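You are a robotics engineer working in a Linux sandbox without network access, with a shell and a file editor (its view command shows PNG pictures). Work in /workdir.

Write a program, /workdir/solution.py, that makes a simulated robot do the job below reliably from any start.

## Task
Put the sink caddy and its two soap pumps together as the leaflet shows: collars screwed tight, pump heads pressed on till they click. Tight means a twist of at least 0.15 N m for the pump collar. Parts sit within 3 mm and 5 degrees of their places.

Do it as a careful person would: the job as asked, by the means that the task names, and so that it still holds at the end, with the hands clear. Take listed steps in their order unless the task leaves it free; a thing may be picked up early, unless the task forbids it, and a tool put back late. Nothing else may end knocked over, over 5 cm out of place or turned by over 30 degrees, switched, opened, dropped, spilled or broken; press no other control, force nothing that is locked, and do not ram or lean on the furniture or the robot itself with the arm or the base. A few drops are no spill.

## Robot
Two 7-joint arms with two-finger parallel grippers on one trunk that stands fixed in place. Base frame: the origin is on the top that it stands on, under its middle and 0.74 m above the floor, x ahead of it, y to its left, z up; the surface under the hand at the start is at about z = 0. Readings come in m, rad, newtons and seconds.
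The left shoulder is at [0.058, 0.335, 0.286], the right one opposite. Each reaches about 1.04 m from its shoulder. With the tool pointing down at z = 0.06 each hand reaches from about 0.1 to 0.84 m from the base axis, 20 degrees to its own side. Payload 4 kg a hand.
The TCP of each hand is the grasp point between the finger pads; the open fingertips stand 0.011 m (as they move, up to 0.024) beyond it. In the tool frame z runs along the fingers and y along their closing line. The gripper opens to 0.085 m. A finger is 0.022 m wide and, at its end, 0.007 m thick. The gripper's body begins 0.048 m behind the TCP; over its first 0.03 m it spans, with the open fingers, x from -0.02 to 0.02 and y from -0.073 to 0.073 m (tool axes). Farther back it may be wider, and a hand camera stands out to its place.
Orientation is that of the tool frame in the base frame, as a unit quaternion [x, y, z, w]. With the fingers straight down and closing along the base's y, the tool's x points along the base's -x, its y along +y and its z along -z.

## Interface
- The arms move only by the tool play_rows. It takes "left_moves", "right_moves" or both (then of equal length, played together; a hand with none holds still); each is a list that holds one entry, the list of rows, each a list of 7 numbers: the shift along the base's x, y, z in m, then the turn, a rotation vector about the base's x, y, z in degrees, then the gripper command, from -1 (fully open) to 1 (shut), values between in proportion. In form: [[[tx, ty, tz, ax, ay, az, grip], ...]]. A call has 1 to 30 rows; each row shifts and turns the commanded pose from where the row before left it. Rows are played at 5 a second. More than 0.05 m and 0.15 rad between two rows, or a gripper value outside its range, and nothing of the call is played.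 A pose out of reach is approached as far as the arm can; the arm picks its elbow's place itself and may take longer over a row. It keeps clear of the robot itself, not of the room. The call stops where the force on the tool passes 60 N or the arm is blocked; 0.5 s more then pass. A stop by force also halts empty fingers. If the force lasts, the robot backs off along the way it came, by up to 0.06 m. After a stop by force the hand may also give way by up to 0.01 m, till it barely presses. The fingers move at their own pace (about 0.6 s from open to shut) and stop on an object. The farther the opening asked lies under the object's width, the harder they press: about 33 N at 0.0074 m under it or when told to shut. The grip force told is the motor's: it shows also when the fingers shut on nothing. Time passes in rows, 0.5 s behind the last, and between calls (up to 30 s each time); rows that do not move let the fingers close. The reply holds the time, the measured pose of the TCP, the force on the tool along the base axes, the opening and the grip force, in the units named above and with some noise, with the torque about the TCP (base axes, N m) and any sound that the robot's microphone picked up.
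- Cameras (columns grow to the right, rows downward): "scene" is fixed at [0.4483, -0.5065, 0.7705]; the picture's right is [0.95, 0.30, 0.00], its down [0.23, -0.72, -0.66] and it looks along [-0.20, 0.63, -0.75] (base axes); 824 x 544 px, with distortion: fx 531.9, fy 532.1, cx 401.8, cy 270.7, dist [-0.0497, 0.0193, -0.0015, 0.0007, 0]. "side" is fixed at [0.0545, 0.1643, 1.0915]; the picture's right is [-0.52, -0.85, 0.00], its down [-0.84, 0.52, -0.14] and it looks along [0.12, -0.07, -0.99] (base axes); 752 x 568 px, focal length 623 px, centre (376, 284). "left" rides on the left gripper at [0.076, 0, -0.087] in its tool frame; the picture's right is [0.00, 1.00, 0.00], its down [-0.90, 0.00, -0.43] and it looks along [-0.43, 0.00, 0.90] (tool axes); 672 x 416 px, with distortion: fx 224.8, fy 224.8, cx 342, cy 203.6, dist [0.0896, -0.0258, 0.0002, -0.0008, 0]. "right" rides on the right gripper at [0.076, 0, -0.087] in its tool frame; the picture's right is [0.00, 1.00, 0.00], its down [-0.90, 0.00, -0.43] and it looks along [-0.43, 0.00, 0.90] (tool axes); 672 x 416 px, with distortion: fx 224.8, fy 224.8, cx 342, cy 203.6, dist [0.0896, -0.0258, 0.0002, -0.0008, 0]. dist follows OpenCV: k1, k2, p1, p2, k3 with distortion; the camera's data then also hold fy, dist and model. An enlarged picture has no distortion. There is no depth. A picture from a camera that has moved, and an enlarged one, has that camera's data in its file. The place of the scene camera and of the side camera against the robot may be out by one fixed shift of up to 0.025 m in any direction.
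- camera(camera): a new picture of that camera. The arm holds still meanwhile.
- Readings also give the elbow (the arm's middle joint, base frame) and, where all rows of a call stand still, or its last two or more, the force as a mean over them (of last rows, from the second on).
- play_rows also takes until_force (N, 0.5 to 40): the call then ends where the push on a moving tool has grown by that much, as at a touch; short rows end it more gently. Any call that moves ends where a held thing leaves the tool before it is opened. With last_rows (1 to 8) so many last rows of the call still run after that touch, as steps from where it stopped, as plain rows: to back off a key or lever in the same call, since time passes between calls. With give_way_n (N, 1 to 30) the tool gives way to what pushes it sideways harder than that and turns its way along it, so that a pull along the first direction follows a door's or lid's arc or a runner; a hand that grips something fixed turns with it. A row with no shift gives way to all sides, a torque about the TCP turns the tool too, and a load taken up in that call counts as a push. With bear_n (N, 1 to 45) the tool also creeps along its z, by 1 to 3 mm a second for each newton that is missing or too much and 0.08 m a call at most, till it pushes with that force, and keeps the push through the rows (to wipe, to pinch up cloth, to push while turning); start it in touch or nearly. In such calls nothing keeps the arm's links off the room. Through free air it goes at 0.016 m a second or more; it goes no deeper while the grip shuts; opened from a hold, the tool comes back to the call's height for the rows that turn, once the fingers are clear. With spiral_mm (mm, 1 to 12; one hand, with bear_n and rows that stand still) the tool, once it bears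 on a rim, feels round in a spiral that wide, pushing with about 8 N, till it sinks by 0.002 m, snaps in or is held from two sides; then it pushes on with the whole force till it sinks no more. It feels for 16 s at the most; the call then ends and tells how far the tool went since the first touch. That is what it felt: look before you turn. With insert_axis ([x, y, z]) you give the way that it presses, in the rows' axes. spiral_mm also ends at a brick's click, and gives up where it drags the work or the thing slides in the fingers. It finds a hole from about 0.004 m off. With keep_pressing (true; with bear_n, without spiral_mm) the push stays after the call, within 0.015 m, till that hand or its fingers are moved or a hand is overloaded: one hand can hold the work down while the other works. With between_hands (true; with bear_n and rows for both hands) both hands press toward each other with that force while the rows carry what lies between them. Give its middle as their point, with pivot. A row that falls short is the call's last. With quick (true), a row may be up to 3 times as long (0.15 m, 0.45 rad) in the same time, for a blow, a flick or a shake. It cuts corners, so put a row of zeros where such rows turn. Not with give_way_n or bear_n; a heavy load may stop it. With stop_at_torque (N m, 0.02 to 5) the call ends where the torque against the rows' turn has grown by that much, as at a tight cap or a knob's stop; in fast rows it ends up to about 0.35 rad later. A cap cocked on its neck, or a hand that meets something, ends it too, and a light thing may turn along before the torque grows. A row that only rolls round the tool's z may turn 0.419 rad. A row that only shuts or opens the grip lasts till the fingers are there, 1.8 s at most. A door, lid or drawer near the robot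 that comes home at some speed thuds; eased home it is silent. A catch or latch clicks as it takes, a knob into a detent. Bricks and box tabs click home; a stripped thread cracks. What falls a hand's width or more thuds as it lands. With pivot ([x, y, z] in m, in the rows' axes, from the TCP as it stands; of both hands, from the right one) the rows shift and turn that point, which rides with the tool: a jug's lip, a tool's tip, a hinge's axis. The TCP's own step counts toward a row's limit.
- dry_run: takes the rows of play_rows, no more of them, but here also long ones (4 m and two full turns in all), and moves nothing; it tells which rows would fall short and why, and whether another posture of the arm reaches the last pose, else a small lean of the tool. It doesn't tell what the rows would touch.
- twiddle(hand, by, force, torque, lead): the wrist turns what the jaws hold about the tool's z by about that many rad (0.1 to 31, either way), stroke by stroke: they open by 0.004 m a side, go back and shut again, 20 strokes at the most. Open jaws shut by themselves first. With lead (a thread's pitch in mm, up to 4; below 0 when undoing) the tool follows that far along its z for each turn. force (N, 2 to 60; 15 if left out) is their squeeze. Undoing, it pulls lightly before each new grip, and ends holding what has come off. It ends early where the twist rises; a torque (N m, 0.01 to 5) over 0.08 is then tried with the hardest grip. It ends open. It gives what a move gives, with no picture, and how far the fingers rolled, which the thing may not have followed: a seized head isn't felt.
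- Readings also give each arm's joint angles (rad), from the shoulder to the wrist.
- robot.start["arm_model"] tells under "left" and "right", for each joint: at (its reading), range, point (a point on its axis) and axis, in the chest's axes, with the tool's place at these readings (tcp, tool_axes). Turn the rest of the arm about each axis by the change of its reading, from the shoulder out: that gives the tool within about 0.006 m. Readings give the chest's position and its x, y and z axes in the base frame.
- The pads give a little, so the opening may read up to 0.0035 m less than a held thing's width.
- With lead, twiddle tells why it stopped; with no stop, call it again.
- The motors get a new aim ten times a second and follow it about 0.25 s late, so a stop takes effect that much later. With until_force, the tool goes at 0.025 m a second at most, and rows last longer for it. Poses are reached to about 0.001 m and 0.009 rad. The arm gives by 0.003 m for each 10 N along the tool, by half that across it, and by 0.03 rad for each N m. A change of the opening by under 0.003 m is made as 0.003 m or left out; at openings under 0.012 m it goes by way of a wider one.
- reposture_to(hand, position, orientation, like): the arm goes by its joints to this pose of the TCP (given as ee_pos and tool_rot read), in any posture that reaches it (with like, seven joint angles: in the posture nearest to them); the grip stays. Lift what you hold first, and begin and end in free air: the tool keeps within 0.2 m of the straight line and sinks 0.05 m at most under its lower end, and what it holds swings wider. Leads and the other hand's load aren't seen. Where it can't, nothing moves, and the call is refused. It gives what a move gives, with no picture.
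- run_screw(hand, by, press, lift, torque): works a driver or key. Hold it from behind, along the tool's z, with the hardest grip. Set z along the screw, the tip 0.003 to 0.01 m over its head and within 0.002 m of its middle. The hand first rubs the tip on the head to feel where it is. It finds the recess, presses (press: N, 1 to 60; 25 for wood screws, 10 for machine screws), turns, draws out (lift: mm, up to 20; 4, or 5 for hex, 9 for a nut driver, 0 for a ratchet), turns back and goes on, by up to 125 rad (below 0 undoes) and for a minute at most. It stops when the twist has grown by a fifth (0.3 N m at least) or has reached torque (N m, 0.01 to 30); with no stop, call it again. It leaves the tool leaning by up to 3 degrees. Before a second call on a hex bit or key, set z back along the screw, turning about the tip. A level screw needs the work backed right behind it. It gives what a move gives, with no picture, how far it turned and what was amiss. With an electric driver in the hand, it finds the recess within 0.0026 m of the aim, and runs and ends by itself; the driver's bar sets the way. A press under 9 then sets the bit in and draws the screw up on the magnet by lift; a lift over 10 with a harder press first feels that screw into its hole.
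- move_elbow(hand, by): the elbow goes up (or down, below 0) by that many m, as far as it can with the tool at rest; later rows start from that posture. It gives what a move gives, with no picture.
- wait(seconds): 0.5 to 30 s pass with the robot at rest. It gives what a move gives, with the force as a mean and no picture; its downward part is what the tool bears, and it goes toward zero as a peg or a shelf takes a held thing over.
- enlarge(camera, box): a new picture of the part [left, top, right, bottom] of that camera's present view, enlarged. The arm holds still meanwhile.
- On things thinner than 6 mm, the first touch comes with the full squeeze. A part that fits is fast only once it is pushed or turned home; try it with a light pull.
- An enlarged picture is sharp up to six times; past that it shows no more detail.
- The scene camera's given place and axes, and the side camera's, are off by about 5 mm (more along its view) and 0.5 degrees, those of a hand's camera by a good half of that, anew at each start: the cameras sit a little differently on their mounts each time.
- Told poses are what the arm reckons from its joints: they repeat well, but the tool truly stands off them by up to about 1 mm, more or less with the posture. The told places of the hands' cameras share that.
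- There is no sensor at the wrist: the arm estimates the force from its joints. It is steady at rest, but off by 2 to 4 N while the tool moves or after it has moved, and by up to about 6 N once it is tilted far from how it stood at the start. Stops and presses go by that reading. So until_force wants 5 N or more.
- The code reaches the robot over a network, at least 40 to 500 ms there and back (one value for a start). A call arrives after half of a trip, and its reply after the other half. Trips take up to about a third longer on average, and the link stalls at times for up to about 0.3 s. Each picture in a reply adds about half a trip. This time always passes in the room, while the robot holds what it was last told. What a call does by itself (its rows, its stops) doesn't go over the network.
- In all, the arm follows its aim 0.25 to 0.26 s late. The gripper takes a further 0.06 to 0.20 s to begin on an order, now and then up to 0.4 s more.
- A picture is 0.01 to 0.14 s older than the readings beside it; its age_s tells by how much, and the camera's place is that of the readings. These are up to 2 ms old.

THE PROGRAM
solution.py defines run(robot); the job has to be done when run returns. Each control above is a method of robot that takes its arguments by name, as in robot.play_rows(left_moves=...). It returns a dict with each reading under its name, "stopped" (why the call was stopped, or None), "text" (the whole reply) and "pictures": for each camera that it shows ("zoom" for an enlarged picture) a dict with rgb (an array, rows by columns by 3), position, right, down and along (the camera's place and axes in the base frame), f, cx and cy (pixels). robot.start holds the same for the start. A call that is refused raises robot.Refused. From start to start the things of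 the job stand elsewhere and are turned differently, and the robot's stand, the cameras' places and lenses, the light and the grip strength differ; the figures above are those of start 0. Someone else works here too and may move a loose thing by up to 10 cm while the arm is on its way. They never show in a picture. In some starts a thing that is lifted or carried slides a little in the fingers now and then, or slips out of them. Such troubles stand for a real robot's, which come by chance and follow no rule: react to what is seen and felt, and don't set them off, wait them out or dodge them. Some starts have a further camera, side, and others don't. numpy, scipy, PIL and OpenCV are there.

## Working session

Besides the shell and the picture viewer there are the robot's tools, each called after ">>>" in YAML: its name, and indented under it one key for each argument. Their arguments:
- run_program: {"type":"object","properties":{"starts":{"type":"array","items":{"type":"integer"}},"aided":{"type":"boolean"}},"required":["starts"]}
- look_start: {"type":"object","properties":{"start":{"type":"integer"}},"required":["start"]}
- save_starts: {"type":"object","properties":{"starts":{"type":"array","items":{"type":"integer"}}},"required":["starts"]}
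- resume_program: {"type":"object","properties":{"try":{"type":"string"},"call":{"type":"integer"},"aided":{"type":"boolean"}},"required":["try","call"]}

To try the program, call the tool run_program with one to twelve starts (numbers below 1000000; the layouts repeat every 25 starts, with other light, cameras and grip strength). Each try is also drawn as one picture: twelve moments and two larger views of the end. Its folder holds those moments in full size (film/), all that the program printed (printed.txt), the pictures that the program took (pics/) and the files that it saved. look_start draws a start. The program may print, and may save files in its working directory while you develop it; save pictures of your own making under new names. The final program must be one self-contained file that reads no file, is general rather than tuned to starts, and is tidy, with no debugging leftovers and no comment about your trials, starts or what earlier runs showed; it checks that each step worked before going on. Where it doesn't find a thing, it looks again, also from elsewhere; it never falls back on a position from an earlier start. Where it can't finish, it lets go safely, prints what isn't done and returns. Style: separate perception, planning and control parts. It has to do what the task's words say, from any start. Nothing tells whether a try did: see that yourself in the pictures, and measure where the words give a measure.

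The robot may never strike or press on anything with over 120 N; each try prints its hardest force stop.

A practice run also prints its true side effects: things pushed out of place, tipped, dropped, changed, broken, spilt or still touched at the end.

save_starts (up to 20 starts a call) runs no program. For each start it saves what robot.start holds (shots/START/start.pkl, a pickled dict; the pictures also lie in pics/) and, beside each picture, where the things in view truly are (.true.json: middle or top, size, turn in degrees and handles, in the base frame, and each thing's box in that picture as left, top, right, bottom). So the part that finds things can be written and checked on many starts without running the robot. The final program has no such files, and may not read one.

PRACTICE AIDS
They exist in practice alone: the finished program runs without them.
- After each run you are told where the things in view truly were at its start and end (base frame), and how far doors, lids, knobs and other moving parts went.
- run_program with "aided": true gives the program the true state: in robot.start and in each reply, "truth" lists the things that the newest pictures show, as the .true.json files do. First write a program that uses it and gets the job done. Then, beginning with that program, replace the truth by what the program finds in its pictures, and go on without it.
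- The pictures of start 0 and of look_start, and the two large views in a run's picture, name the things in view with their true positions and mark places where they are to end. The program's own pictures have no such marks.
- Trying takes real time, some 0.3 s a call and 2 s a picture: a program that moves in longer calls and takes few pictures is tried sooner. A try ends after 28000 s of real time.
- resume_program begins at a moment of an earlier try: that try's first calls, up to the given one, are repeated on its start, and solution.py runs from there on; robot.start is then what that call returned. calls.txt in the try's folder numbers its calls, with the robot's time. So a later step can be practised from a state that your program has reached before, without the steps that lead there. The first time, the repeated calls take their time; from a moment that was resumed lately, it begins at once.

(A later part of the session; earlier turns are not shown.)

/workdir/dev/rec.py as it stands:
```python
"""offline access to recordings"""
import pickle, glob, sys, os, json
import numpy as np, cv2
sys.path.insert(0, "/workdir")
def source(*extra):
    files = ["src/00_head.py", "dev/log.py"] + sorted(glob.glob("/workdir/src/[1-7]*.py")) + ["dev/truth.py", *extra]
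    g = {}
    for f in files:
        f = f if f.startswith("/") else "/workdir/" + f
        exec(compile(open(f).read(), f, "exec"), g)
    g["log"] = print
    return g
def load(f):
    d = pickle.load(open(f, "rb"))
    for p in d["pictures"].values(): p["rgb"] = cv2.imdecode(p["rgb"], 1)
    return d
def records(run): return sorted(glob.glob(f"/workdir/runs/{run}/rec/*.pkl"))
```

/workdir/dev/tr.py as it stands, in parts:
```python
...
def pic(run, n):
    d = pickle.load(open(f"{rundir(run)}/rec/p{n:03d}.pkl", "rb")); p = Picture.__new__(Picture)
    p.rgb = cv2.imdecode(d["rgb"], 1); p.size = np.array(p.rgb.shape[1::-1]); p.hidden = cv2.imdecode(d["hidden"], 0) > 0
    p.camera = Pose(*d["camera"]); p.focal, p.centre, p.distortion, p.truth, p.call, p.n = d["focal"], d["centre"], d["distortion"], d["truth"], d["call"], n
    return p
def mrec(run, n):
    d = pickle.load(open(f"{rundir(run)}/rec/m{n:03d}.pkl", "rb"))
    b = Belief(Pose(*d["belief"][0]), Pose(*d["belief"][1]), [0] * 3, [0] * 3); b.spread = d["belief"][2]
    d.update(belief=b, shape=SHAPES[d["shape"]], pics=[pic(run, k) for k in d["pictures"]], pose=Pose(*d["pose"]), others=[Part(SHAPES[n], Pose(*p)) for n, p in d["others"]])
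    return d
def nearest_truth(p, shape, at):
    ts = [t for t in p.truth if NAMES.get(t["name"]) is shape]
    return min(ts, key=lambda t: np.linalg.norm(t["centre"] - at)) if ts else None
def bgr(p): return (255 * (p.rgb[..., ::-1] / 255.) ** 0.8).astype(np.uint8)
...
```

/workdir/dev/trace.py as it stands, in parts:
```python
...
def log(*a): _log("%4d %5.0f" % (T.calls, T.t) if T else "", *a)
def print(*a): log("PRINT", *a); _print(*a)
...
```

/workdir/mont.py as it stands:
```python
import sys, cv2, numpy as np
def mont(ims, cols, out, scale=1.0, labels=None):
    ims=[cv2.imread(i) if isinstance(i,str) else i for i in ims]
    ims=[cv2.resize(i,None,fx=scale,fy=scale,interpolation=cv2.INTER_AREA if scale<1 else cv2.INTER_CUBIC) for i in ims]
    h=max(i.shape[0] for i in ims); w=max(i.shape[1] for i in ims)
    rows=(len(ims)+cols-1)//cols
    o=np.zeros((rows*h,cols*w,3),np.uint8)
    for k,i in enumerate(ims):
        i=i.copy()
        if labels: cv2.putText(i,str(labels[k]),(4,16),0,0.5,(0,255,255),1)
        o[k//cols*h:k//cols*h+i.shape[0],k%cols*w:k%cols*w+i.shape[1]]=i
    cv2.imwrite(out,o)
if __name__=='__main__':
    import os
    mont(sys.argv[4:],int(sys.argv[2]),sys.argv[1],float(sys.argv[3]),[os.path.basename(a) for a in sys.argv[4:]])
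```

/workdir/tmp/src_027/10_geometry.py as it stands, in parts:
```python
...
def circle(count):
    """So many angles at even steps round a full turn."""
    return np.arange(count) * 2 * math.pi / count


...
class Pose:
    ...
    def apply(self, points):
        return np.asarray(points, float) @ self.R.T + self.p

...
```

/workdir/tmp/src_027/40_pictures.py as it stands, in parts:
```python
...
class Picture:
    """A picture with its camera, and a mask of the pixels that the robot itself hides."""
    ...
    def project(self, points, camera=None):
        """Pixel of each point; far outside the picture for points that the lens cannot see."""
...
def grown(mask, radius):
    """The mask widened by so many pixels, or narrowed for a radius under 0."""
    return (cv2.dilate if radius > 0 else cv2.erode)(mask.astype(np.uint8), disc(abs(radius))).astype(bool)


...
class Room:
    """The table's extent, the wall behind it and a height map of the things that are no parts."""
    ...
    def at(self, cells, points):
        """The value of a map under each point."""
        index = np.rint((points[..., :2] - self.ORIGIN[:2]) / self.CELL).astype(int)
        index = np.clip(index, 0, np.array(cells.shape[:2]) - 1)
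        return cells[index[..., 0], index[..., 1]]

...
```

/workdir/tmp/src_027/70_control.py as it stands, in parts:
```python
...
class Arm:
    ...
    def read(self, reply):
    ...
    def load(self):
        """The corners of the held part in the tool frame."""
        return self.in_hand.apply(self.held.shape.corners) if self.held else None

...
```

```bash
cd /workdir && sed -n '/^class Scan/,$p' src/40_pictures.py
```

```text
class Scan:
    """A wide picture sorted into the table's warm colour, the smooth and bare part of that, and the parts' colours.

    `usual` is the table's tone for this camera; where it is not given, the table has to fill much of the picture.
    """

    def __init__(self, picture, usual=None):
        self.picture = picture
        colours = picture.colours()
        brightness, warmth, greenness = np.moveaxis(colours, -1, 0)
        slopes = [cv2.Sobel(picture.colours(1.0), -1, k, 1 - k, scale=1 / 8) for k in (0, 1)]
        smooth = np.linalg.norm(np.dstack(slopes), axis=-1) * np.exp(np.minimum(brightness - 4.4, 0)) < 0.035
        tone, untinted = warmth + 0.2 * (brightness - 4.7), np.abs(greenness - 0.07) < 0.09
        counts, bins = np.histogram(tone[smooth & untinted & ~picture.hidden], np.arange(0.44, 1.0, 0.02))
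        counts = ndimage.gaussian_filter1d(counts.astype(float), 1.5)
        peaks = (counts == ndimage.maximum_filter1d(counts, 7)) & (counts >= 0.3 * counts.max())
        self.usual = usual or bins[:-1][peaks][-1] + 0.01
        glaring = (picture.smooth[..., 0] > 244) & (warmth > 0.12) & (tone < self.usual + 0.22)
        wooden = ((np.abs(tone - self.usual - 0.03) < 0.19) & untinted | glaring) & ~picture.hidden
        self.table = large_patches(grown(grown(wooden, -1), 1), 500)
        self.bare = self.table & grown(grown(large_patches(self.table & smooth, 300), 2), -2)
        lighter, warmer, _ = np.moveaxis(colours - self.table_around(colours), -1, 0)
        neutral = ramp(np.abs(warmth - 0.05), 0.35, 0.15) * ramp(np.abs(greenness), 0.12, 0.06)
        self.shades = {
            "amber": ramp(warmer, 0.12, 0.35),
            "green": ramp(greenness, 0.15, 0.25) * ramp(warmth, 0.7, 0.4),
            "grey": neutral,
            "white": neutral * ramp(lighter, -0.5, -0.2),
            "black": ramp(lighter, -0.15, -0.5) * ramp(warmer, 0.15, -0.05) * ramp(np.abs(greenness), 0.16, 0.1),
            "steel": (ramp(warmer, -0.04, -0.16) * ramp(warmth, -0.4, -0.2) * ramp(greenness, 0.16, 0.1)
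                      * ramp(lighter, -1, -0.6)),
            "mirror": np.maximum(neutral, 0.6 * ~self.bare * ramp(np.abs(warmer), 0.6, 0.4)),
            "wood": grown(grown(~smooth, 5), -4) * ramp(np.abs(warmer), 0.45, 0.3) * ramp(lighter, -1.1, -0.7)}

    def table_around(self, colours):
        """The colour of the bare table nearest to each pixel."""
        weighted = cv2.resize(np.dstack([colours, np.ones(self.bare.shape)]) * self.bare[..., None], None,
                              fx=0.25, fy=0.25, interpolation=cv2.INTER_AREA)
        spread = sum(cv2.GaussianBlur(weighted, (0, 0), reach) / reach ** 3 for reach in (2, 6, 18))
        return cv2.resize(spread[..., :3] / (spread[..., 3:] + 1e-12), self.picture.size)

    def share(self, shade, points):
        """The mean of a map over the last axis of these points, leaving out those that cannot be seen."""
        pixels = self.picture.project(points)
        seen = self.picture.lookup(~self.picture.hidden, pixels)
        return np.sum(self.picture.lookup(shade, pixels) * seen, -1) / np.maximum(seen.sum(-1), 0.6 * seen.shape[-1])


class Room:
    """The table's extent, the wall behind it and a height map of the things that are no parts."""

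    CELL = 0.01
    ORIGIN = np.array([-0.7, -1.25, 0.0])
    LEVELS = np.arange(0.01, 0.28, 0.02)

    def __init__(self):
        self.ground = self.ORIGIN + np.moveaxis(np.mgrid[:170, :250, :1], 0, -1)[:, :, 0] * self.CELL
        self.votes = np.zeros((2, *self.ground.shape[:2]))
        self.views, self.excused = [], []
        self.table = self.bare = self.hull = np.zeros(self.ground.shape[:2], bool)
        self.wall = (heading(0), 0.7)
        self.heights = self.field = None

    def add(self, scan, exact=True):
        """Takes in which pixels of a wide picture show the bare table."""
        picture, bare = scan.picture, scan.table
        if exact:
            self.views.append((picture.blank(), bare))
        pixels = picture.project(self.ground)
        self.votes += [picture.lookup(bare, pixels), picture.lookup(~bare & ~picture.hidden, pixels)]
        self.outline_table()

    def outline_table(self):
        """The table is the straight strip that best fits the largest patch of its colour, with the wall behind it."""
        seen = grown(grown(self.votes[0] > 0.5 * self.votes[1], -2), 2)
        labels, count = ndimage.label(grown(seen, 3))
        if not count:
            return
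        seen &= labels == 1 + np.argmax(np.bincount(labels.ravel())[1:])
        near = grown(seen, 8) & (self.votes.sum(0) > 0)
        strips = []
        for angle in np.radians(np.arange(-80, 80, 0.5)):
            rows = np.rint(self.ground[near] @ heading(angle) / self.CELL).astype(int)
            sums = np.r_[0, np.cumsum(np.bincount(rows - rows.min(), np.where(seen[near], 1, -0.4)))]
            last = np.argmax(sums - np.minimum.accumulate(sums))
            first = np.argmin(sums[:last + 1])
            strips.append((sums[last] - sums[first], angle, (first + rows.min() - 1) * self.CELL))
        _, angle, rear = max(strips)
        across, along = self.ground @ heading(angle), self.ground @ heading(angle + math.pi / 2)
        self.bare = seen & (across > rear)
        self.wall = (heading(angle), across[self.bare].max())
        between_ends = (along >= along[self.bare].min()) & (along <= along[self.bare].max())
        self.table = (across > rear) & (across <= self.wall[1]) & between_ends
        outline = cv2.convexHull(np.argwhere(self.bare)[:, ::-1].astype(np.int32))
        self.hull = cv2.fillConvexPoly(np.zeros(seen.shape, np.uint8), outline, 1).astype(bool)

    def at(self, cells, points):
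        """The value of a map under each point."""
        index = np.rint((points[..., :2] - self.ORIGIN[:2]) / self.CELL).astype(int)
        index = np.clip(index, 0, np.array(cells.shape[:2]) - 1)
        return cells[index[..., 0], index[..., 1]]

    def off_table(self, points):
        """How far each point is from standing over the table."""
        return self.at(ndimage.distance_transform_edt(~self.hull, self.CELL), points)

    def carve(self, parts):
        """Whatever hides the table in every view, and has never been taken for a part, is an obstacle."""
        self.excused += [padded(part.pose.apply(solid.corners()), 0.004)
                         for part in parts for solid in part.shape.solids]
        inland = grown(self.hull, -3) | self.table & (self.ground @ self.wall[0] > self.wall[1] - 0.3)
        columns, surely_bare = self.ground[inland], self.hull & (self.votes[0] > self.votes[1])
        standing = np.ones(len(columns), bool)
        heights = np.zeros(len(columns))
        masks = [(picture, bare, ~grown(bare | picture.hidden | picture.covered_by(self.excused), 3))
                 for picture, bare in self.views]
        for level in self.LEVELS:
            points = columns[standing] + UP * level
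            clear, foreign = np.zeros((2, len(points)), bool)
            for picture, bare, strange in masks:
                pixels, eye = picture.project(points), picture.camera.p
                behind = eye + (points - eye) * eye[2] / max(eye[2] - level, 0.001)
                clear |= picture.lookup(bare, pixels) & self.at(surely_bare, behind)
                foreign |= picture.lookup(strange, pixels)
            standing[standing] = ~clear & (foreign | (level > 0.04))
            heights[standing] = level + 0.01
        self.heights = np.zeros(self.table.shape)
        self.heights[inland] = heights
        shaded = np.min([part.distance(self.ground + UP * 0.01) for part in parts], 0) < 0.03
        self.heights[shaded & (ndimage.maximum_filter(self.heights, 9) < 0.13)] = 0
        solid = self.heights[..., None] > np.arange(0.005, 0.4, self.CELL)
        self.field = ndimage.distance_transform_edt(~solid, self.CELL).astype(np.float32) - self.CELL / 2

    def distance(self, points):
        """Distance to the wall or a mapped obstacle; until the map is made, anything low may be one."""
        to_wall = self.wall[1] - points @ self.wall[0]
        if self.field is None:
            return np.minimum(to_wall, points[..., 2] - self.LEVELS[-1])
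        index = np.moveaxis((points - self.ORIGIN) / self.CELL - [0, 0, 0.5], -1, 0)
        return np.minimum(to_wall, ndimage.map_coordinates(self.field, index, order=1, mode="nearest"))
```

```bash
cd /workdir && cat src/70_control.py; sed -n '389,490p' src/60_planning.py; W=260 ./lg.sh 027_start107 392 416 | cut -c1-250
```

```text
# ======================================================================================
# Control: one arm
# ======================================================================================

class OutOfReach(Trouble):
    """The arm did not get to where it was sent."""


class Slipped(Trouble):
    """The held part left the fingers."""


class Arm:
    """Drives one arm and keeps track of its readings and of what it holds."""

    FELL_SHORT = "it fell short of its aim"

    def __init__(self, robot, side):
        self.robot, self.side = robot, side
        self.kinematics = Kinematics(robot.start, side)
        self.held = self.in_hand = self.span = None
        self.squeeze, self.sounds, self.swaying = -1.0, "", False
        self.read(robot.start)

    def read(self, reply):
        reading = {key[len(self.side) + 1:]: value for key, value in reply.items() if key.startswith(self.side)}
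        self.pose = Pose(reading["ee_pos"], Rotation.from_quat(reading["tool_rot"]).as_matrix())
        self.joints, self.opening = np.array(reading["joint angles"]), reading["gripper_width"]
        self.sounds += "".join(line for line in reply["text"].splitlines() if line.startswith("heard"))
        if self.held and self.opening < self.span - 0.005:
            name = self.let_go().shape.name
            raise Slipped(f"the {name} slipped out of the {self.side} hand")
        return reply

    @property
    def carried(self):
        """The pose of the held part."""
        return self.pose @ self.in_hand

    @property
    def load(self):
        """The corners of the held part in the tool frame."""
        return self.in_hand.apply(self.held.shape.corners) if self.held else None

    def let_go(self):
        """Notes that the part is no longer held, and where it was last."""
        part, self.held = self.held, None
        part.pose = self.carried
        return part

    def rows_through(self, poses, step):
        rows, last = [], self.pose
        for pose in poses:
            shift, spin = last.step_to(pose)
            count = max(1, math.ceil(max(np.linalg.norm(shift) / step, np.linalg.norm(spin) / min(0.14, 8 * step))))
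            rows += [[*(shift / count).tolist(), *np.degrees(spin / count).tolist(), self.squeeze]] * count
            last = pose
        return rows

    def play(self, rows, **options):
        """Plays rows and tells why they did not get to their end, if they did not."""
        for first in range(0, len(rows), 30):
            batch, aim = rows[first:first + 30], self.pose
            for row in batch:
                aim = Pose(aim.p + row[:3], Rotation.from_rotvec(row[3:6], degrees=True).as_matrix() @ aim.R)
            self.swaying = np.abs(np.array(batch)[-2:, :6]).max() > 1e-6
            reply = self.read(self.robot.play_rows(**{self.side + "_moves": [batch]}, **options))
            shift, spin = self.pose.step_to(aim)
            if reply["stopped"] or np.linalg.norm(shift) > 0.006 or np.linalg.norm(spin) > 0.05:
                return reply["stopped"] or self.FELL_SHORT
        return None

    def move(self, *poses, step=0.03):
        """Straight moves through free air."""
        stopped = self.play(self.rows_through(poses, step))
        if stopped == self.FELL_SHORT and math.dist(self.pose.p, poses[-1].p) < 0.02:
            stopped = self.play(self.rows_through(poses[-1:], step))
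        if stopped:
            raise OutOfReach(f"the {self.side} arm was stopped: {stopped}")

    def settle(self, goal):
        """A straight move that is then put right, to end exactly at the goal."""
        for _ in range(3):
            shift, spin = self.pose.step_to(goal)
            if np.linalg.norm(shift) > 0.0003 or np.linalg.norm(spin) > 0.004:
                self.move(goal, goal, goal, step=0.02)

    def steady(self):
        """Lets the arm come to rest; a move's last reading is taken a little before that."""
        if self.swaying:
            self.rest(0.5)

    def follow(self, corners, goal):
        """Follows a path that is straight in the joints between its corners.

        Rows lead only the tool, so a stretch on which the elbow would stray is gone by the joints."""
        ends = [a + (b - a) * (k + 1) / count for a, b in zip(corners, corners[1:])
                for count in [1 + int(abs(b[0] - a[0]) / 1.3)] for k in range(count)]
        for end in ends:
            path = np.linspace(self.joints, end, 40)
            p, R, _, _ = self.kinematics.forward(path)
            last = goal if end is ends[-1] else Pose(p[-1], R[-1])
            if self.kinematics.drift(path) < 0.35 or not self.reposture(last, end):
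                spin = Rotation.from_matrix(R[1:] @ R[:-1].transpose(0, 2, 1)).magnitude()
                shift = np.linalg.norm(np.diff(p, axis=0), axis=1)
                effort = np.r_[0, np.cumsum(np.maximum(shift / 0.04, spin / 0.13))]
                marks = np.linspace(0, effort[-1], math.ceil(effort[-1]) + 2)[1:]
                shares = np.interp(marks, effort, np.linspace(0, 1, 40))
                p, R, _, _ = self.kinematics.forward(path[0] + shares[:, None] * (end - path[0]))
                self.move(*(Pose(*pose) for pose in zip(p[:-1], R[:-1])), last, step=0.048)

    def reposture(self, goal, joints):
        """Goes to a pose by the joints; tells whether the robot took that on."""
        try:
            reply = self.robot.reposture_to(hand=self.side, position=goal.p.tolist(), like=joints.tolist(),
                                            orientation=Rotation.from_matrix(goal.R).as_quat().tolist())
        except self.robot.Refused:
            return False
        self.swaying = True
        if self.read(reply)["stopped"] or np.linalg.norm(self.pose.p - goal.p) > 0.012:
            raise OutOfReach(f"the {self.side} arm was stopped on its way: {reply['stopped']}")
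        return True

    def feel(self, *poses, force=6.0, step=0.0025):
        """Moves until the tool touches something; tells whether it did."""
        return self.play(self.rows_through(poses, step), until_force=force) is not None

    def wiggle_in(self):
        """Bears down on a rim and feels round for the way in."""
        self.play([[0, 0, 0, 0, 0, 0, self.squeeze]] * 2, bear_n=8, spiral_mm=3, insert_axis=[0, 0, -1])

    def roll(self, angle):
        """Turns the hand about its own axis."""
        count = 1 + int(abs(angle) / 0.4)
        stopped = self.play([[0, 0, 0, *np.degrees(self.pose.R[:, 2] * angle / count).tolist(), self.squeeze]] * count)
        if stopped:
            raise OutOfReach(f"the {self.side} hand could not turn: {stopped}")

    def twist(self, angle, torque, lead):
        """Turns what is between the fingers and ends open. Gives how far they rolled and why they stopped."""
        reply = self.read(self.robot.twiddle(hand=self.side, by=angle, force=15, torque=torque, lead=lead))
        self.squeeze = self.command_for(self.opening)
        return reply["fingers rolled"], reply["stopped"]

    @staticmethod
    def command_for(opening):
        return float(np.clip(1 - 2 * opening / WIDEST_OPENING, -1, 1))

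    def set_opening(self, opening):
        if self.squeeze != self.command_for(opening):
            self.squeeze = self.command_for(opening)
            self.play([[0, 0, 0, 0, 0, 0, self.squeeze]])

    def rest(self, seconds):
        self.swaying = False
        self.read(self.robot.wait(seconds=seconds))
    # ---- paths ----

    def glide(self, a, b):
        """Joint angles at short steps from a to b."""
        return np.linspace(a, b, 3 + int(np.abs(b - a) @ [50, 50, 25, 35, 15, 15, 8]))

    def way_points(self, arm, goal):
        """Poses worth passing through on the way to a goal: near both ends, drawn in, and anywhere between."""
        post = arm.kinematics.shoulder * [1, 1, 0]
        poses, bearings = [], []
        for end in (arm.pose, goal):
            bearings.append(bearing_of(end.p - post))
            poses += [end.raised(height) for height in (0.04, 0.08, 0.14, 0.22)]
            poses += [end.shifted(-end.R[:, 2] * back) for back in (0.05, 0.12)]
            poses += [Pose(post + heading(bearings[-1]) * reach + UP * 0.3, axes)
                      for reach in (0.19, 0.23) for axes in (end.R, tool_axes(end.yaw))]
            for shift, spin in self.random.normal(size=(30, 2, 3)) * [[0.07, 0.07, 0.04], [0.15, 0.15, 0.6]]:
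                poses.append(Pose(end.p + shift + UP * 0.04, Rotation.from_rotvec(spin).as_matrix() @ end.R))
        for _ in range(200):
            bearing = self.random.uniform(min(bearings) - 0.5, max(bearings) + 0.5)
            p = post + heading(bearing) * (0.15 + 0.44 * self.random.random() ** 1.5)
            axes = tool_axes(bearing + self.random.uniform(-2.6, 2.6))
            poses.append(Pose(p + UP * self.random.uniform(0.2, 0.48), axes))
        return poses + self.visited[arm.side][-30:]

    @staticmethod
    def shortest_way(nodes, linked):
        """Indices that lead from the first node to the second over near neighbours that are `linked`, or None."""
        lengths = spatial.distance.cdist(*[nodes * [0.4, 0.5, 0.2, 0.35, 0.2, 0.2, 0.1]] * 2) + 0.01
        near = lengths.argsort(1).argsort(1) < np.r_[50, 50, np.full(len(nodes) - 2, 14)][:, None]
        lengths *= near | near.T
        for _ in range(600):
            _, before = csgraph.dijkstra(lengths, indices=0, return_predecessors=True)
            way = [1]
            while way[0] > 0:
                way.insert(0, before[way[0]])
            if way[0] < 0:
                return None
            broken = [(i, j) for i, j in zip(way, way[1:]) if not linked(i, j)]
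            if not broken:
                return way
            for i, j in broken:
                lengths[i, j] = lengths[j, i] = 0
        return None

    def route(self, arm, goal):
        """Joint angles of the corners of a free path to the goal, or None."""
        last, room = arm.kinematics.solve(goal)
        nodes = np.array([arm.joints, last])

        def margins(q):
            gap, height = self.gaps(arm, q, arm.opening, arm.load, other_arm=True)
            return gap.min(1), height.min(1)

        end_gaps, end_heights = margins(nodes)
        if room <= 0 or end_gaps[1] < -0.003:
            return None

        def free(q):
            gap, height = margins(q)
            away = spatial.distance.cdist(arm.kinematics.forward(q)[0], [arm.pose.p, goal.p])
            return ((gap > np.minimum((end_gaps - 0.003 + 0.08 * away).min(1), TRAVEL_GAP))
                    & (height > np.minimum((end_heights + 0.3 * away).min(1), TRAVEL_HEIGHT) - 0.012))

        @functools.cache
        def linked(i, j):
            return free(self.glide(nodes[i], nodes[j])).all()

        way = [0, 1]
        if not linked(0, 1):
            poses = self.way_points(arm, goal)
            q, room = arm.kinematics.inverse(np.array([w.p for w in poses]), np.array([w.R for w in poses]))
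            q = q[(room > 0.06) & (np.abs(q[:, 1]) > 0.06)]
            nodes = np.r_[nodes, q[free(q)]]
            way = self.shortest_way(nodes, linked)
            if way is None:
                return None
        corners = [0]
        while corners[-1] != 1:
            corners.append(next(j for j in reversed(way) if linked(corners[-1], j)))
        self.visited[arm.side] += [Pose(*pose) for pose in zip(*arm.kinematics.forward(nodes[corners[:-1]])[:2])]
        return list(nodes[corners])

    def parking(self, arm):
        """Poses, best first, where an idle arm stands aside on its own side."""
        shoulder = arm.kinematics.shoulder
        outward = math.copysign(1, shoulder[1])
        options = [(bearing, reach, side) for bearing in np.radians([75, 90, 60, 110, 130, 45, 150, 25, 0])
                   for reach in (0.46, 0.4, 0.33, 0.2) for side in (0, -1.5, 1.5)]
        poses = [Pose(shoulder * [1, 1, 0] + heading(outward * b) * r + UP * 0.36, tool_axes(outward * b + s))
                 for b, r, s in options]
        cost = self.strain(arm, poses, WIDEST_OPENING, arm.load)
        cost += [abs(bearing - 1.3) - 4 * reach + 0.1 * abs(side) for bearing, reach, side in options]
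        cost += 6 * self.world.room.off_table(np.array([pose.p for pose in poses]))
        best = [poses[i] for i in np.argsort(cost)[:6] if np.isfinite(cost[i])]
        if best:
            self.aside[arm.side] = arm.kinematics.solve(best[0])[0]
        return best
 392 482 HEARD ['heard: thud']
 392 482 DROP spring [ 0.1262 -0.6087 0.1825]
 395 484 TRUTH pump spring [ 0.214 -0.747 0.095] 0
 396 486 SHUT right play_rows 0.0232 0.0 [ 0.1264 -0.6088 0.2213] [ 0.1264 -0.6088 0.2213] [0.0, 1.4, 1.0] t: 485.7
 396 486 PRINT Setback: the spring slipped out of the right hand.
 401 492 scan p176 right [ 0.106 -0.6367 0.2209]
 402 492 m212 bear_out spring sup ['0.44'] change 3.0 0.9 0.1 -0.0 0.1 9.2 err 104.6 -32.3 -88.9 yaw 0.0 tilt 90.1/0
 403 492 m213 bear_out spring sup ['0.64'] change -0.7 -2.7 -0.1 0.0 0.1 -41.6 err 59.5 134.7 -89.0 yaw 0.0 tilt 90.1/0
 403 492 verdict spring sup 0.64 tint 0.85 REJECTED
 404 492 m214 bear_out spring sup ['0.65'] change 3.9 2.5 0.1 -0.0 0.0 0.0 err -194.6 391.2 -81.9 yaw 0.0 tilt 0.0/0
 404 492 verdict spring sup 0.65 tint 1.00 REJECTED
 406 495 scan p180 right [ 0.2508 -0.6589 0.3412]
 408 497 m215 bear_out spring sup ['0.78'] change -1.8 -0.6 0.0 -0.0 -0.7 -3.3 true tilt 90 centre err [ 1.1577 -0.5086 -0.1991]
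 408 497 carved 19 (array([1., 0., 0.]), np.float64(0.6900000000000002))
 408 497 STEP spring for the green bottle rss 349 MB
 409 499 dock get spring right [ 0.6739 -0.6492 0.0057] tilt 44 cost 2.6
 410 507 reposture dq 2.49 extra -0.9 off-like 0.30
 410 507 stopped: stopped (right hand): the force on the tool passed its limit at 69 N (the readings are fro {'hand': 'right', 'position': [0.6430408006662578, -0.6474735212007067, 0.16033902451439316], 'like': [-0.6949743382924951, 0.679514893368152
 410 507 PRINT Setback: the right arm was stopped on its way: stopped (right hand): the force on the tool passed its limit at 69 N (the readings are from after the stop); the commanded pose is now the measured one.
 410 507 STEP spring for the green bottle rss 349 MB
 410 507 dock get spring right [ 0.6739 -0.6492 0.0057] tilt -44 cost 3.1
 411 512 STOP the force on the tool passed its limit at 60 N (the readin {} [ 0.6297 -0.6487 0.1848] F [-9.4, 0.6, 2.6]
 411 512 PRINT Setback: the right arm was STOP the force on the tool passed its limit at 60 N (the readings are from after the stop); the commanded pose is now the measured one.
 411 512 STEP spring for the green bottle rss 349 MB
 411 512 dock get spring right [ 0.6739 -0.6492 0.0057] tilt 44 cost 3.2
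 412 513 STOP the held thing left the tool; the commanded pose is now the {} [ 0.6228 -0.6495 0.1811] F [-5.9, -0.6, 0.1]
 412 513 PRINT Setback: the right arm was STOP the held thing left the tool; the commanded pose is now the measured one.
 412 513 STEP spring for the green bottle rss 349 MB
 412 513 dock get spring right [ 0.6739 -0.6492 0.0057] tilt -44 cost 3.4
 415 516 m216 measure spring sup ['0.76'] change -0.8 -0.9 -0.4 0.0 -0.1 -1.3 true tilt 90 centre err [ 1.9864 0.3025 -0.6117]
```

```bash
cd /workdir && ls runs/027_start107 runs/027_start107/film | head -40; sed -n 408,414p runs/027_start107/calls.txt | cut -c1-400; cat dev/t_sill.py; ls shots | head -40; cd dev; python3 - <<'EOF'
from tr import *
ims=[]
for k in (7, 82, 107):
    for f in glob.glob(f"/workdir/shots/{k}/pics/*scene.png"): ims.append(cv2.imread(f))
for n in (180, 183, 184, 200):
    p = pic("027_start107", n); print(n, p.call, p.camera.p, p.camera.R[:,2]); ims.append(bgr(p))
mont(ims, 2, "/workdir/tmp/m1.png", 0.9)
EOF
```

```text
runs/027_start107:
calls.txt
film
film.png
log.txt
pics
printed.txt
rec
room.png
solution.py

runs/027_start107/film:
00_0s.png
01_51s.png
02_98s.png
03_161s.png
04_258s.png
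05_401s.png
06_574s.png
07_684s.png
08_803s.png
09_993s.png
10_1233s.png
11_1410s.png
408 496.9 s enlarge
409 499.3 s play_rows
410 506.6 s reposture_to
411 511.8 s play_rows
412 513.1 s play_rows
413 515.4 s play_rows
414 516.5 s wait
from tr import *
import glob
run = "027_start107"; ims = []; labels = []
cands = []
for f in sorted(glob.glob(f"/workdir/runs/{run}/rec/p*.pkl")):
    n = int(f[-7:-4]); p = pic(run, n)
    if p.distortion.any() and p.inside(p.project(np.array([[0.66, -0.65, 0.16]])), 30)[0] and not p.lookup(p.hidden, p.project(np.array([[0.66, -0.65, 0.16]])))[0]: cands.append((n, p))
print([(n, p.camera.p.round(2)) for n, p in cands])
for n, p in cands[:4]:
    im = bgr(p).copy(); y = np.linspace(-1.0, -0.35, 14)
    for (x, z), c in (((0.685, 0), (0, 0, 255)), ((0.685, 0.16), (255, 0, 0)), ((0.64, 0.16), (0, 160, 0))):
        for q in p.project(np.c_[x + 0 * y, y, z + 0 * y]): cv2.circle(im, tuple(np.rint(q).astype(int)), 2, c, -1)
    ims.append(im); labels.append(str(n))
mont(ims, 2, "/workdir/tmp/m1.png", 1, labels)
0
1
10
11
2
3
4
5
6
7
8
9
180 406 [ 0.22 -0.73  0.42] [ 0.15  0.4  -0.9 ]
183 418 [ 0.52 -0.64  0.06] [ 0.94 -0.07 -0.34]
184 431 [ 0.1  -0.63  0.32] [-0.33 -0.03 -0.94]
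200 524 [ 0.43 -0.39  0.42] [-0.04 -0.43 -0.9 ]
```

View /workdir/tmp/m1.png

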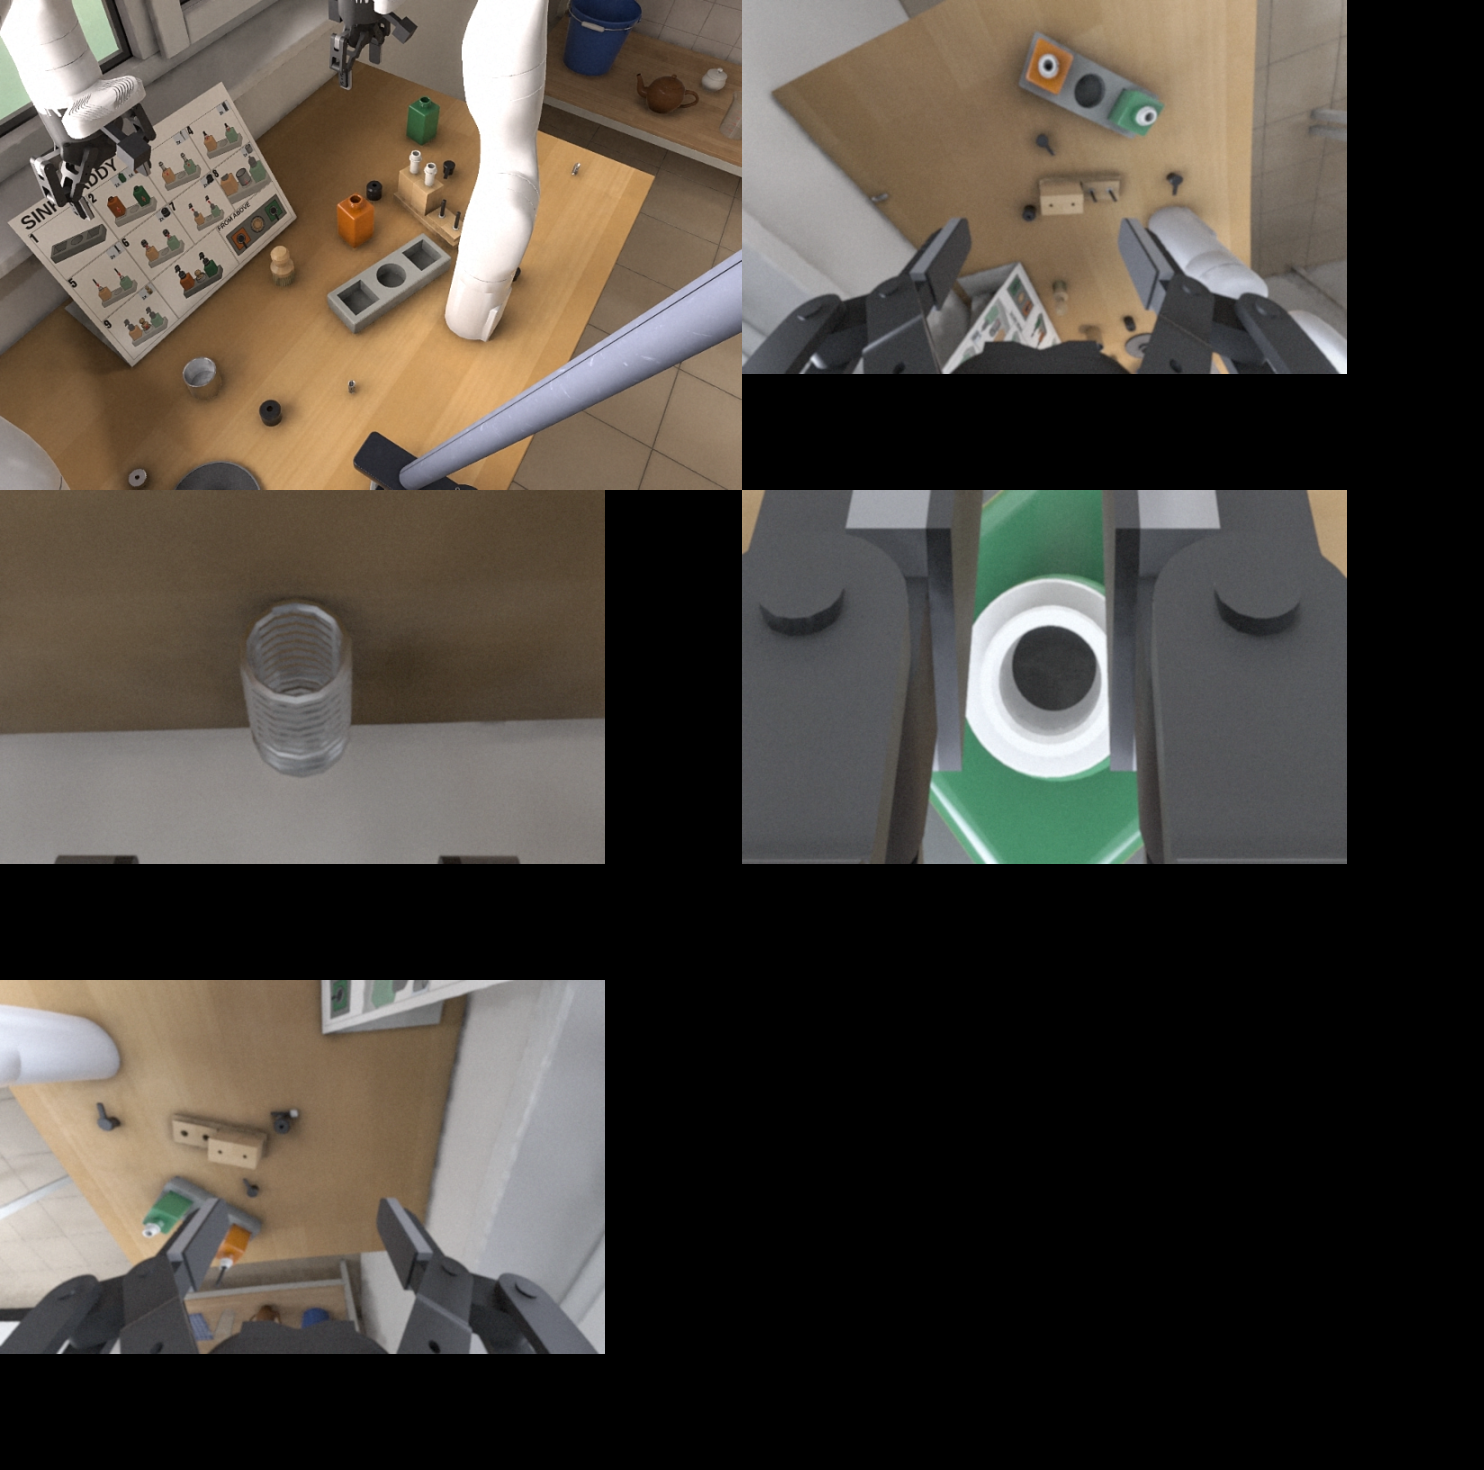

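```bash
cd /workdir/dev && python3 - <<'EOF'
from tr import *
ims=[]
st = pickle.load(open("/workdir/shots/7/start.pkl", "rb"))
P = [Picture(st["pictures"][c]) for c in st["pictures"]]
print([(c, np.round(st["pictures"][c]["position"], 2)) for c in st["pictures"]])
P = [P[0], pic("027_start107", 200)]
for p in P:
    im = cv2.resize(bgr(p), None, fx=1.5, fy=1.5); y = np.linspace(-1.0, 0.4, 29)
    for (x, z), c in (((0.685, 0), (0, 0, 255)), ((0.685, 0.16), (255, 0, 0)), ((0.645, 0.16), (0, 160, 0)), ((0.645, 0.19), (0, 200, 255))):
        for q in p.project(np.c_[x + 0 * y, y, z + 0 * y]): cv2.circle(im, tuple(np.rint(q * 1.5).astype(int)), 2, c, -1)
    ims.append(im)
cv2.imwrite("/workdir/tmp/m1.png", np.hstack([ims[0][:624, :700], ims[1][:624, 450:]]))
EOF
```

```text
[('scene', array([-0.05,  0.22,  0.86])), ('right', array([ 0.32, -0.48,  0.38])), ('left', array([ 0.38, -0.02,  0.45])), ('side', array([ 0.1 , -0.37,  1.46]))]
```

View /workdir/tmp/m1.png

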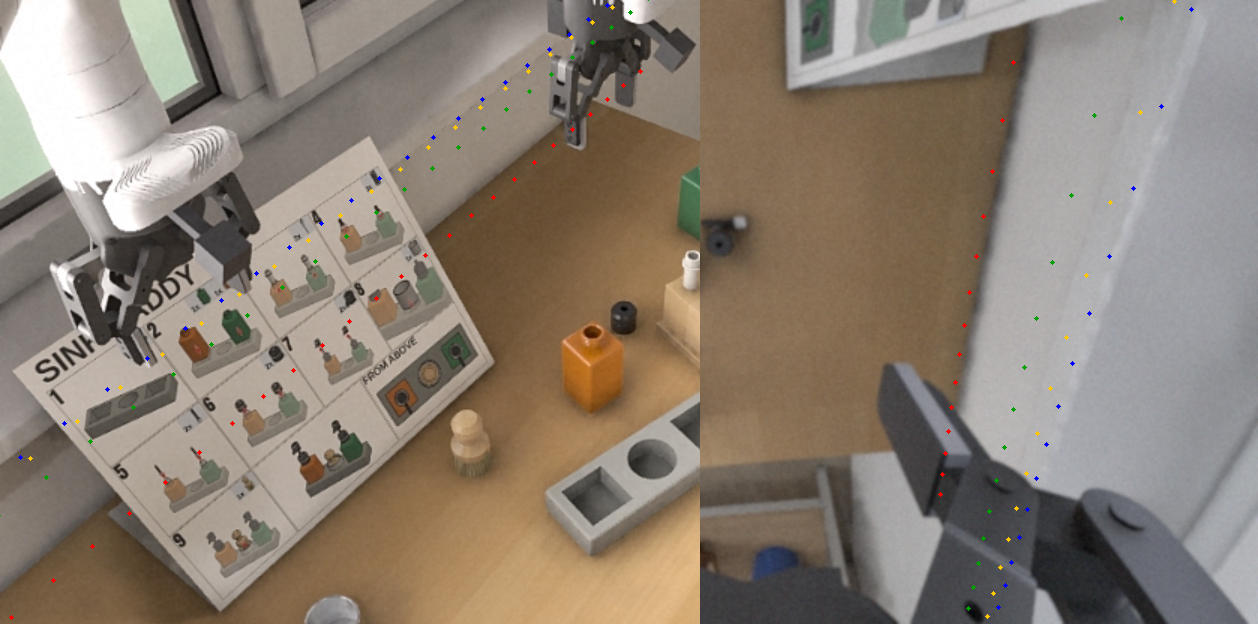

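```bash
cd /workdir/dev && python3 - <<'EOF'
from tr import *
st = pickle.load(open("/workdir/shots/7/start.pkl", "rb"))
p = Picture(st["pictures"]["side"])
im = cv2.resize(bgr(p), None, fx=1.7, fy=1.7); y = np.linspace(-1.0, 0.4, 29)
for (x, z), c in (((0.69, 0), (0, 0, 255)), ((0.685, 0.16), (255, 0, 0)), ((0.645, 0.19), (0, 200, 255)), ((0.645, 0.23), (255, 0, 255))):
    for q in p.project(np.c_[x + 0 * y, y, z + 0 * y]): cv2.circle(im, tuple(np.rint(q * 1.7).astype(int)), 2, c, -1)
cv2.imwrite("/workdir/tmp/m1.png", im)
EOF
```

```text
(no output)
```

View /workdir/tmp/m1.png

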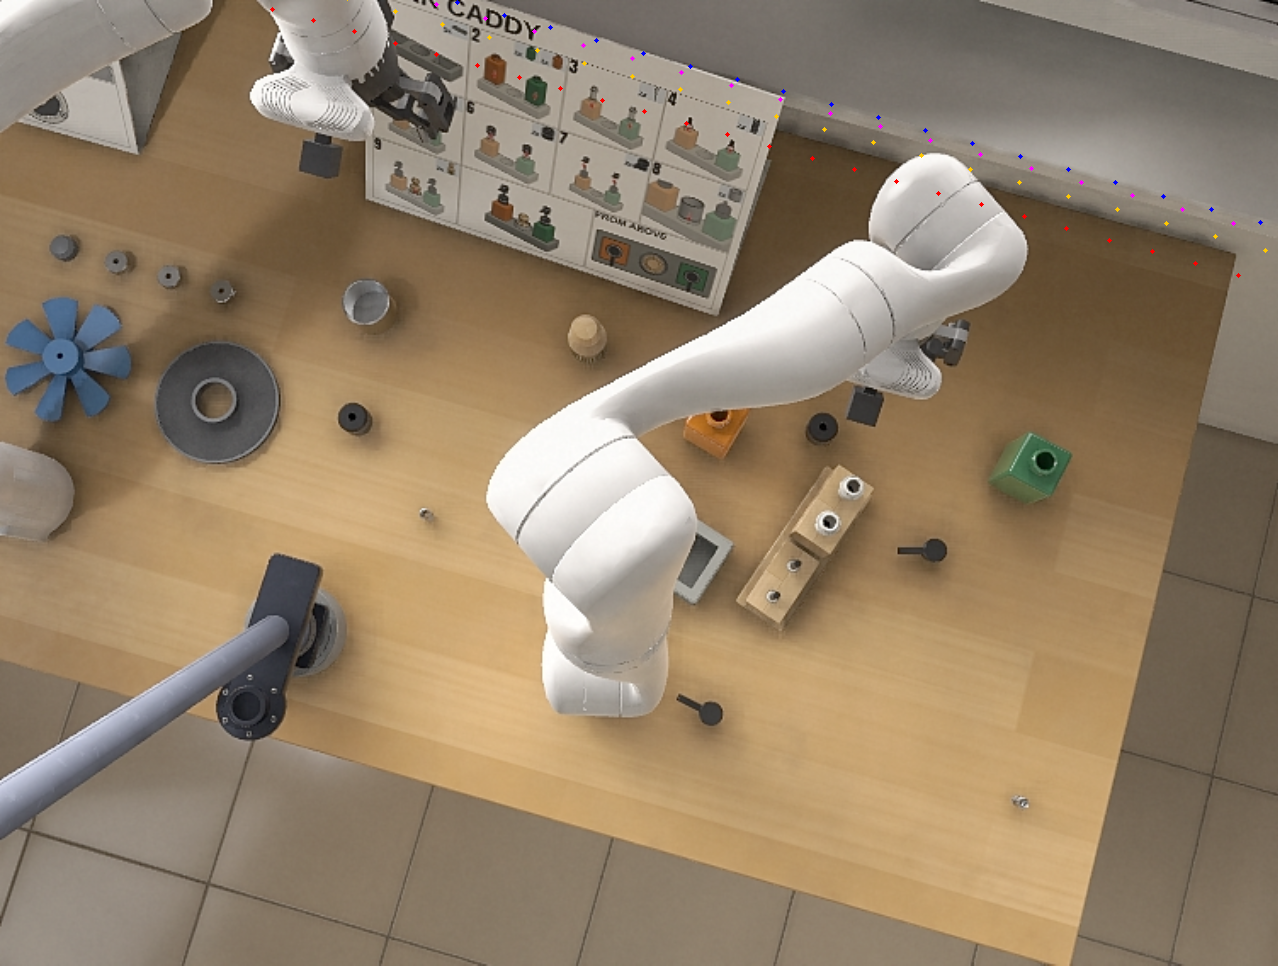

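```bash
cd /workdir/dev && cat > t_fix.py <<'EOF'
from tr import *
import re
for dd in sorted(glob.glob("/workdir/runs/02[5-7]_*")):
    run = dd.split("/")[-1]; rooms = sorted((int(re.findall(r"room(\d+)", f)[0]), f) for f in glob.glob(dd + "/rec/room*.pkl"))
    lines = open(dd + "/log.txt").read().split("\n"); best = {}
    for l in lines:
        m = re.match(r"\s*(\d+)\s+\d+\s+m(\d+) bear_out (.*?) sup \['([\d.]+)'", l)
        if m and int(m[1]) > rooms[0][0] and float(m[4]) > best.get(int(m[1]), (0.499,))[0]: best[int(m[1])] = (float(m[4]), int(m[2]), m[3])
    for call, (sup, n, name) in best.items():
        if any(re.match(r"\s*%d\s+\d+\s+verdict .*REJECTED" % call, l) for l in lines) or name == "stand": continue
        d = mrec(run, n); mid = d["pose"].apply(d["shape"].middle); t = nearest_truth(d["pics"][-1], d["shape"], mid)
        err = np.linalg.norm(t["centre"] - mid) if t else 9
        room = Room(); fix = np.ones(room.table.shape, bool)
        for c, f in rooms:
            if c < call: fix &= pickle.load(open(f, "rb"))["room"]["heights"] > 0
        on = bool(room.at(fix, mid)), bool(room.at(grown(fix, 1), mid)), bool(room.at(grown(fix, 2), mid))
        if err > 0.02 or any(on) or sup < 0.6: print(run, call, n, name, sup, "FALSE" if err > 0.02 else "true", on, mid)
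EOF
python3 t_fix.py
```

```text
(no output)
```

```bash
cd /workdir/dev && grep -m3 bear_out ../runs/027_start100/log.txt; ls ../runs/027_start100/rec | grep room; sed -i 's/re.match(r"\\s\*(\\d+)\\s+\\d+\\s+m(\\d+) bear_out/re.search(r"(\\d+)\\s+\\d+\\s+m(\\d+) bear_out/; s/re.match(r"\\s\*%d/re.search(r" %d/' t_fix.py; python3 t_fix.py
```

```text
   15    4    4     0    m002 bear_out caddy sup ['0.23'] change -7.7 1.0 -0.2 0.0 0.0 -1.5 err 303.5 634.0 -0.2 yaw -20.8 tilt 0.0/0
   17    4    5     0    m003 bear_out caddy sup ['0.27'] change 7.6 -0.7 0.1 -0.0 -0.0 -12.4 err 318.8 317.4 0.1 yaw -24.4 tilt 0.0/0
   18    4    6     0    m004 bear_out caddy sup ['0.16'] change -7.5 -2.5 0.0 -0.0 -0.0 -8.7 err -32.3 378.5 0.0 yaw 52.7 tilt 0.0/0
room196.pkl
room293.pkl
room301.pkl
room350.pkl
room65.pkl
025_start50 440 170 collar 0.56 true (False, False, False) [0.47 0.1  0.02]
025_start50 701 256 brush 0.56 true (False, False, False) [0.31 0.32 0.02]
025_start51 264 119 spring 0.56 FALSE (True, True, True) [ 0.48 -0.28  0.01]
025_start51 265 120 spring 0.59 FALSE (True, True, True) [ 0.52 -0.28  0.01]
025_start52 135 71 barrel 0.65 FALSE (False, False, False) [ 0.29 -0.42  0.07]
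025_start52 271 95 spring 0.51 FALSE (True, True, True) [ 0.52 -0.26  0.01]
025_start52 660 273 head 0.58 true (False, False, False) [ 0.26 -0.22  0.01]
025_start52 683 325 caddy 0.71 FALSE (False, False, False) [ 0.36 -0.42  0.06]
025_start52 706 335 plunger 0.52 FALSE (True, True, True) [ 0.53 -0.46  0.01]
025_start52 833 356 caddy 0.78 FALSE (False, False, False) [ 0.36 -0.42  0.06]
025_start53 845 373 head 0.53 true (False, False, False) [-0.06 -0.3   0.01]
025_start54 216 123 green bottle 0.52 true (False, False, False) [ 0.46 -0.18  0.03]
025_start55 962 322 brush 0.59 true (False, False, False) [0.25 0.24 0.02]
025_start56 629 177 head 0.53 true (False, False, False) [ 0.28 -0.61  0.01]
025_start57 208 106 barrel 0.51 FALSE (False, False, False) [-0.01 -0.63  0.07]
025_start57 273 117 spring 0.66 FALSE (False, False, False) [ 0.24 -0.47  0.01]
025_start57 300 128 spring 0.55 FALSE (True, True, True) [ 0.47 -0.3   0.01]
025_start59 899 295 brush 0.54 true (False, False, False) [ 0.28 -0.03  0.02]
025_start60 259 114 spring 0.5 true (False, False, False) [ 0.15 -0.85  0.01]
025_start60 271 120 spring 0.5 true (False, False, False) [ 0.15 -0.85  0.01]
025_start60 301 134 spring 0.59 true (False, False, False) [ 0.15 -0.85  0.01]
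025_start61 308 125 spring 0.61 FALSE (True, True, True) [0.48 0.18 0.01]
025_start61 412 164 collar 0.6 FALSE (False, False, False) [0.49 0.02 0.02]
026_start76 150 107 amber bottle 0.55 true (False, False, False) [ 0.36 -0.29  0.03]
026_start77 517 207 spring 0.52 true (False, False, False) [ 0.47 -0.16  0.01]
026_start79 861 288 caddy 0.65 FALSE (False, False, False) [0.31 0.28 0.06]
026_start80 1034 434 head 0.58 true (False, False, False) [0.2  0.25 0.01]
026_start81 827 307 head 0.59 true (False, False, False) [ 0.36 -0.94  0.01]
026_start82 363 177 spring 0.5 true (False, False, False) [ 0.03 -0.82  0.01]
026_start82 458 191 spring 0.53 true (False, False, False) [ 0.26 -0.66  0.01]
026_start82 579 220 plunger 0.52 FALSE (False, False, False) [ 0.02 -0.33  0.01]
026_start82 829 289 brush 0.54 true (False, False, False) [ 0.32 -0.19  0.02]
026_start83 727 214 caddy 0.58 FALSE (False, False, False) [ 0.16 -0.02  0.06]
026_start84 352 154 spring 0.52 true (False, False, False) [ 0.4  -0.42  0.01]
026_start84 709 231 caddy 0.81 FALSE (False, False, False) [ 0.14 -0.09  0.06]
027_start100 350 126 plunger 0.54 FALSE (True, True, True) [0.51 0.44 0.01]
027_start101 553 184 collar 0.53 true (False, False, False) [ 0.29 -0.18  0.01]
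027_start101 882 277 caddy 0.64 FALSE (False, False, False) [ 0.38 -0.43  0.06]
027_start101 948 353 cup 0.57 FALSE (True, True, True) [ 0.48 -0.01  0.03]
027_start102 525 204 plunger 0.57 FALSE (True, True, True) [ 0.54 -0.47  0.01]
027_start102 555 216 caddy 0.77 FALSE (False, False, False) [ 0.36 -0.42  0.06]
027_start103 722 247 caddy 0.63 FALSE (False, False, False) [0.18 0.09 0.06]
027_start103 789 281 cup 0.5 FALSE (True, True, True) [0.64 0.17 0.03]
027_start105 737 364 head 0.59 true (False, False, False) [0.32 0.08 0.01]
027_start106 688 281 collar 0.54 FALSE (True, True, True) [0.34 0.18 0.02]
027_start107 408 215 spring 0.78 true (False, False, True) [ 0.66 -0.65  0.01]
```

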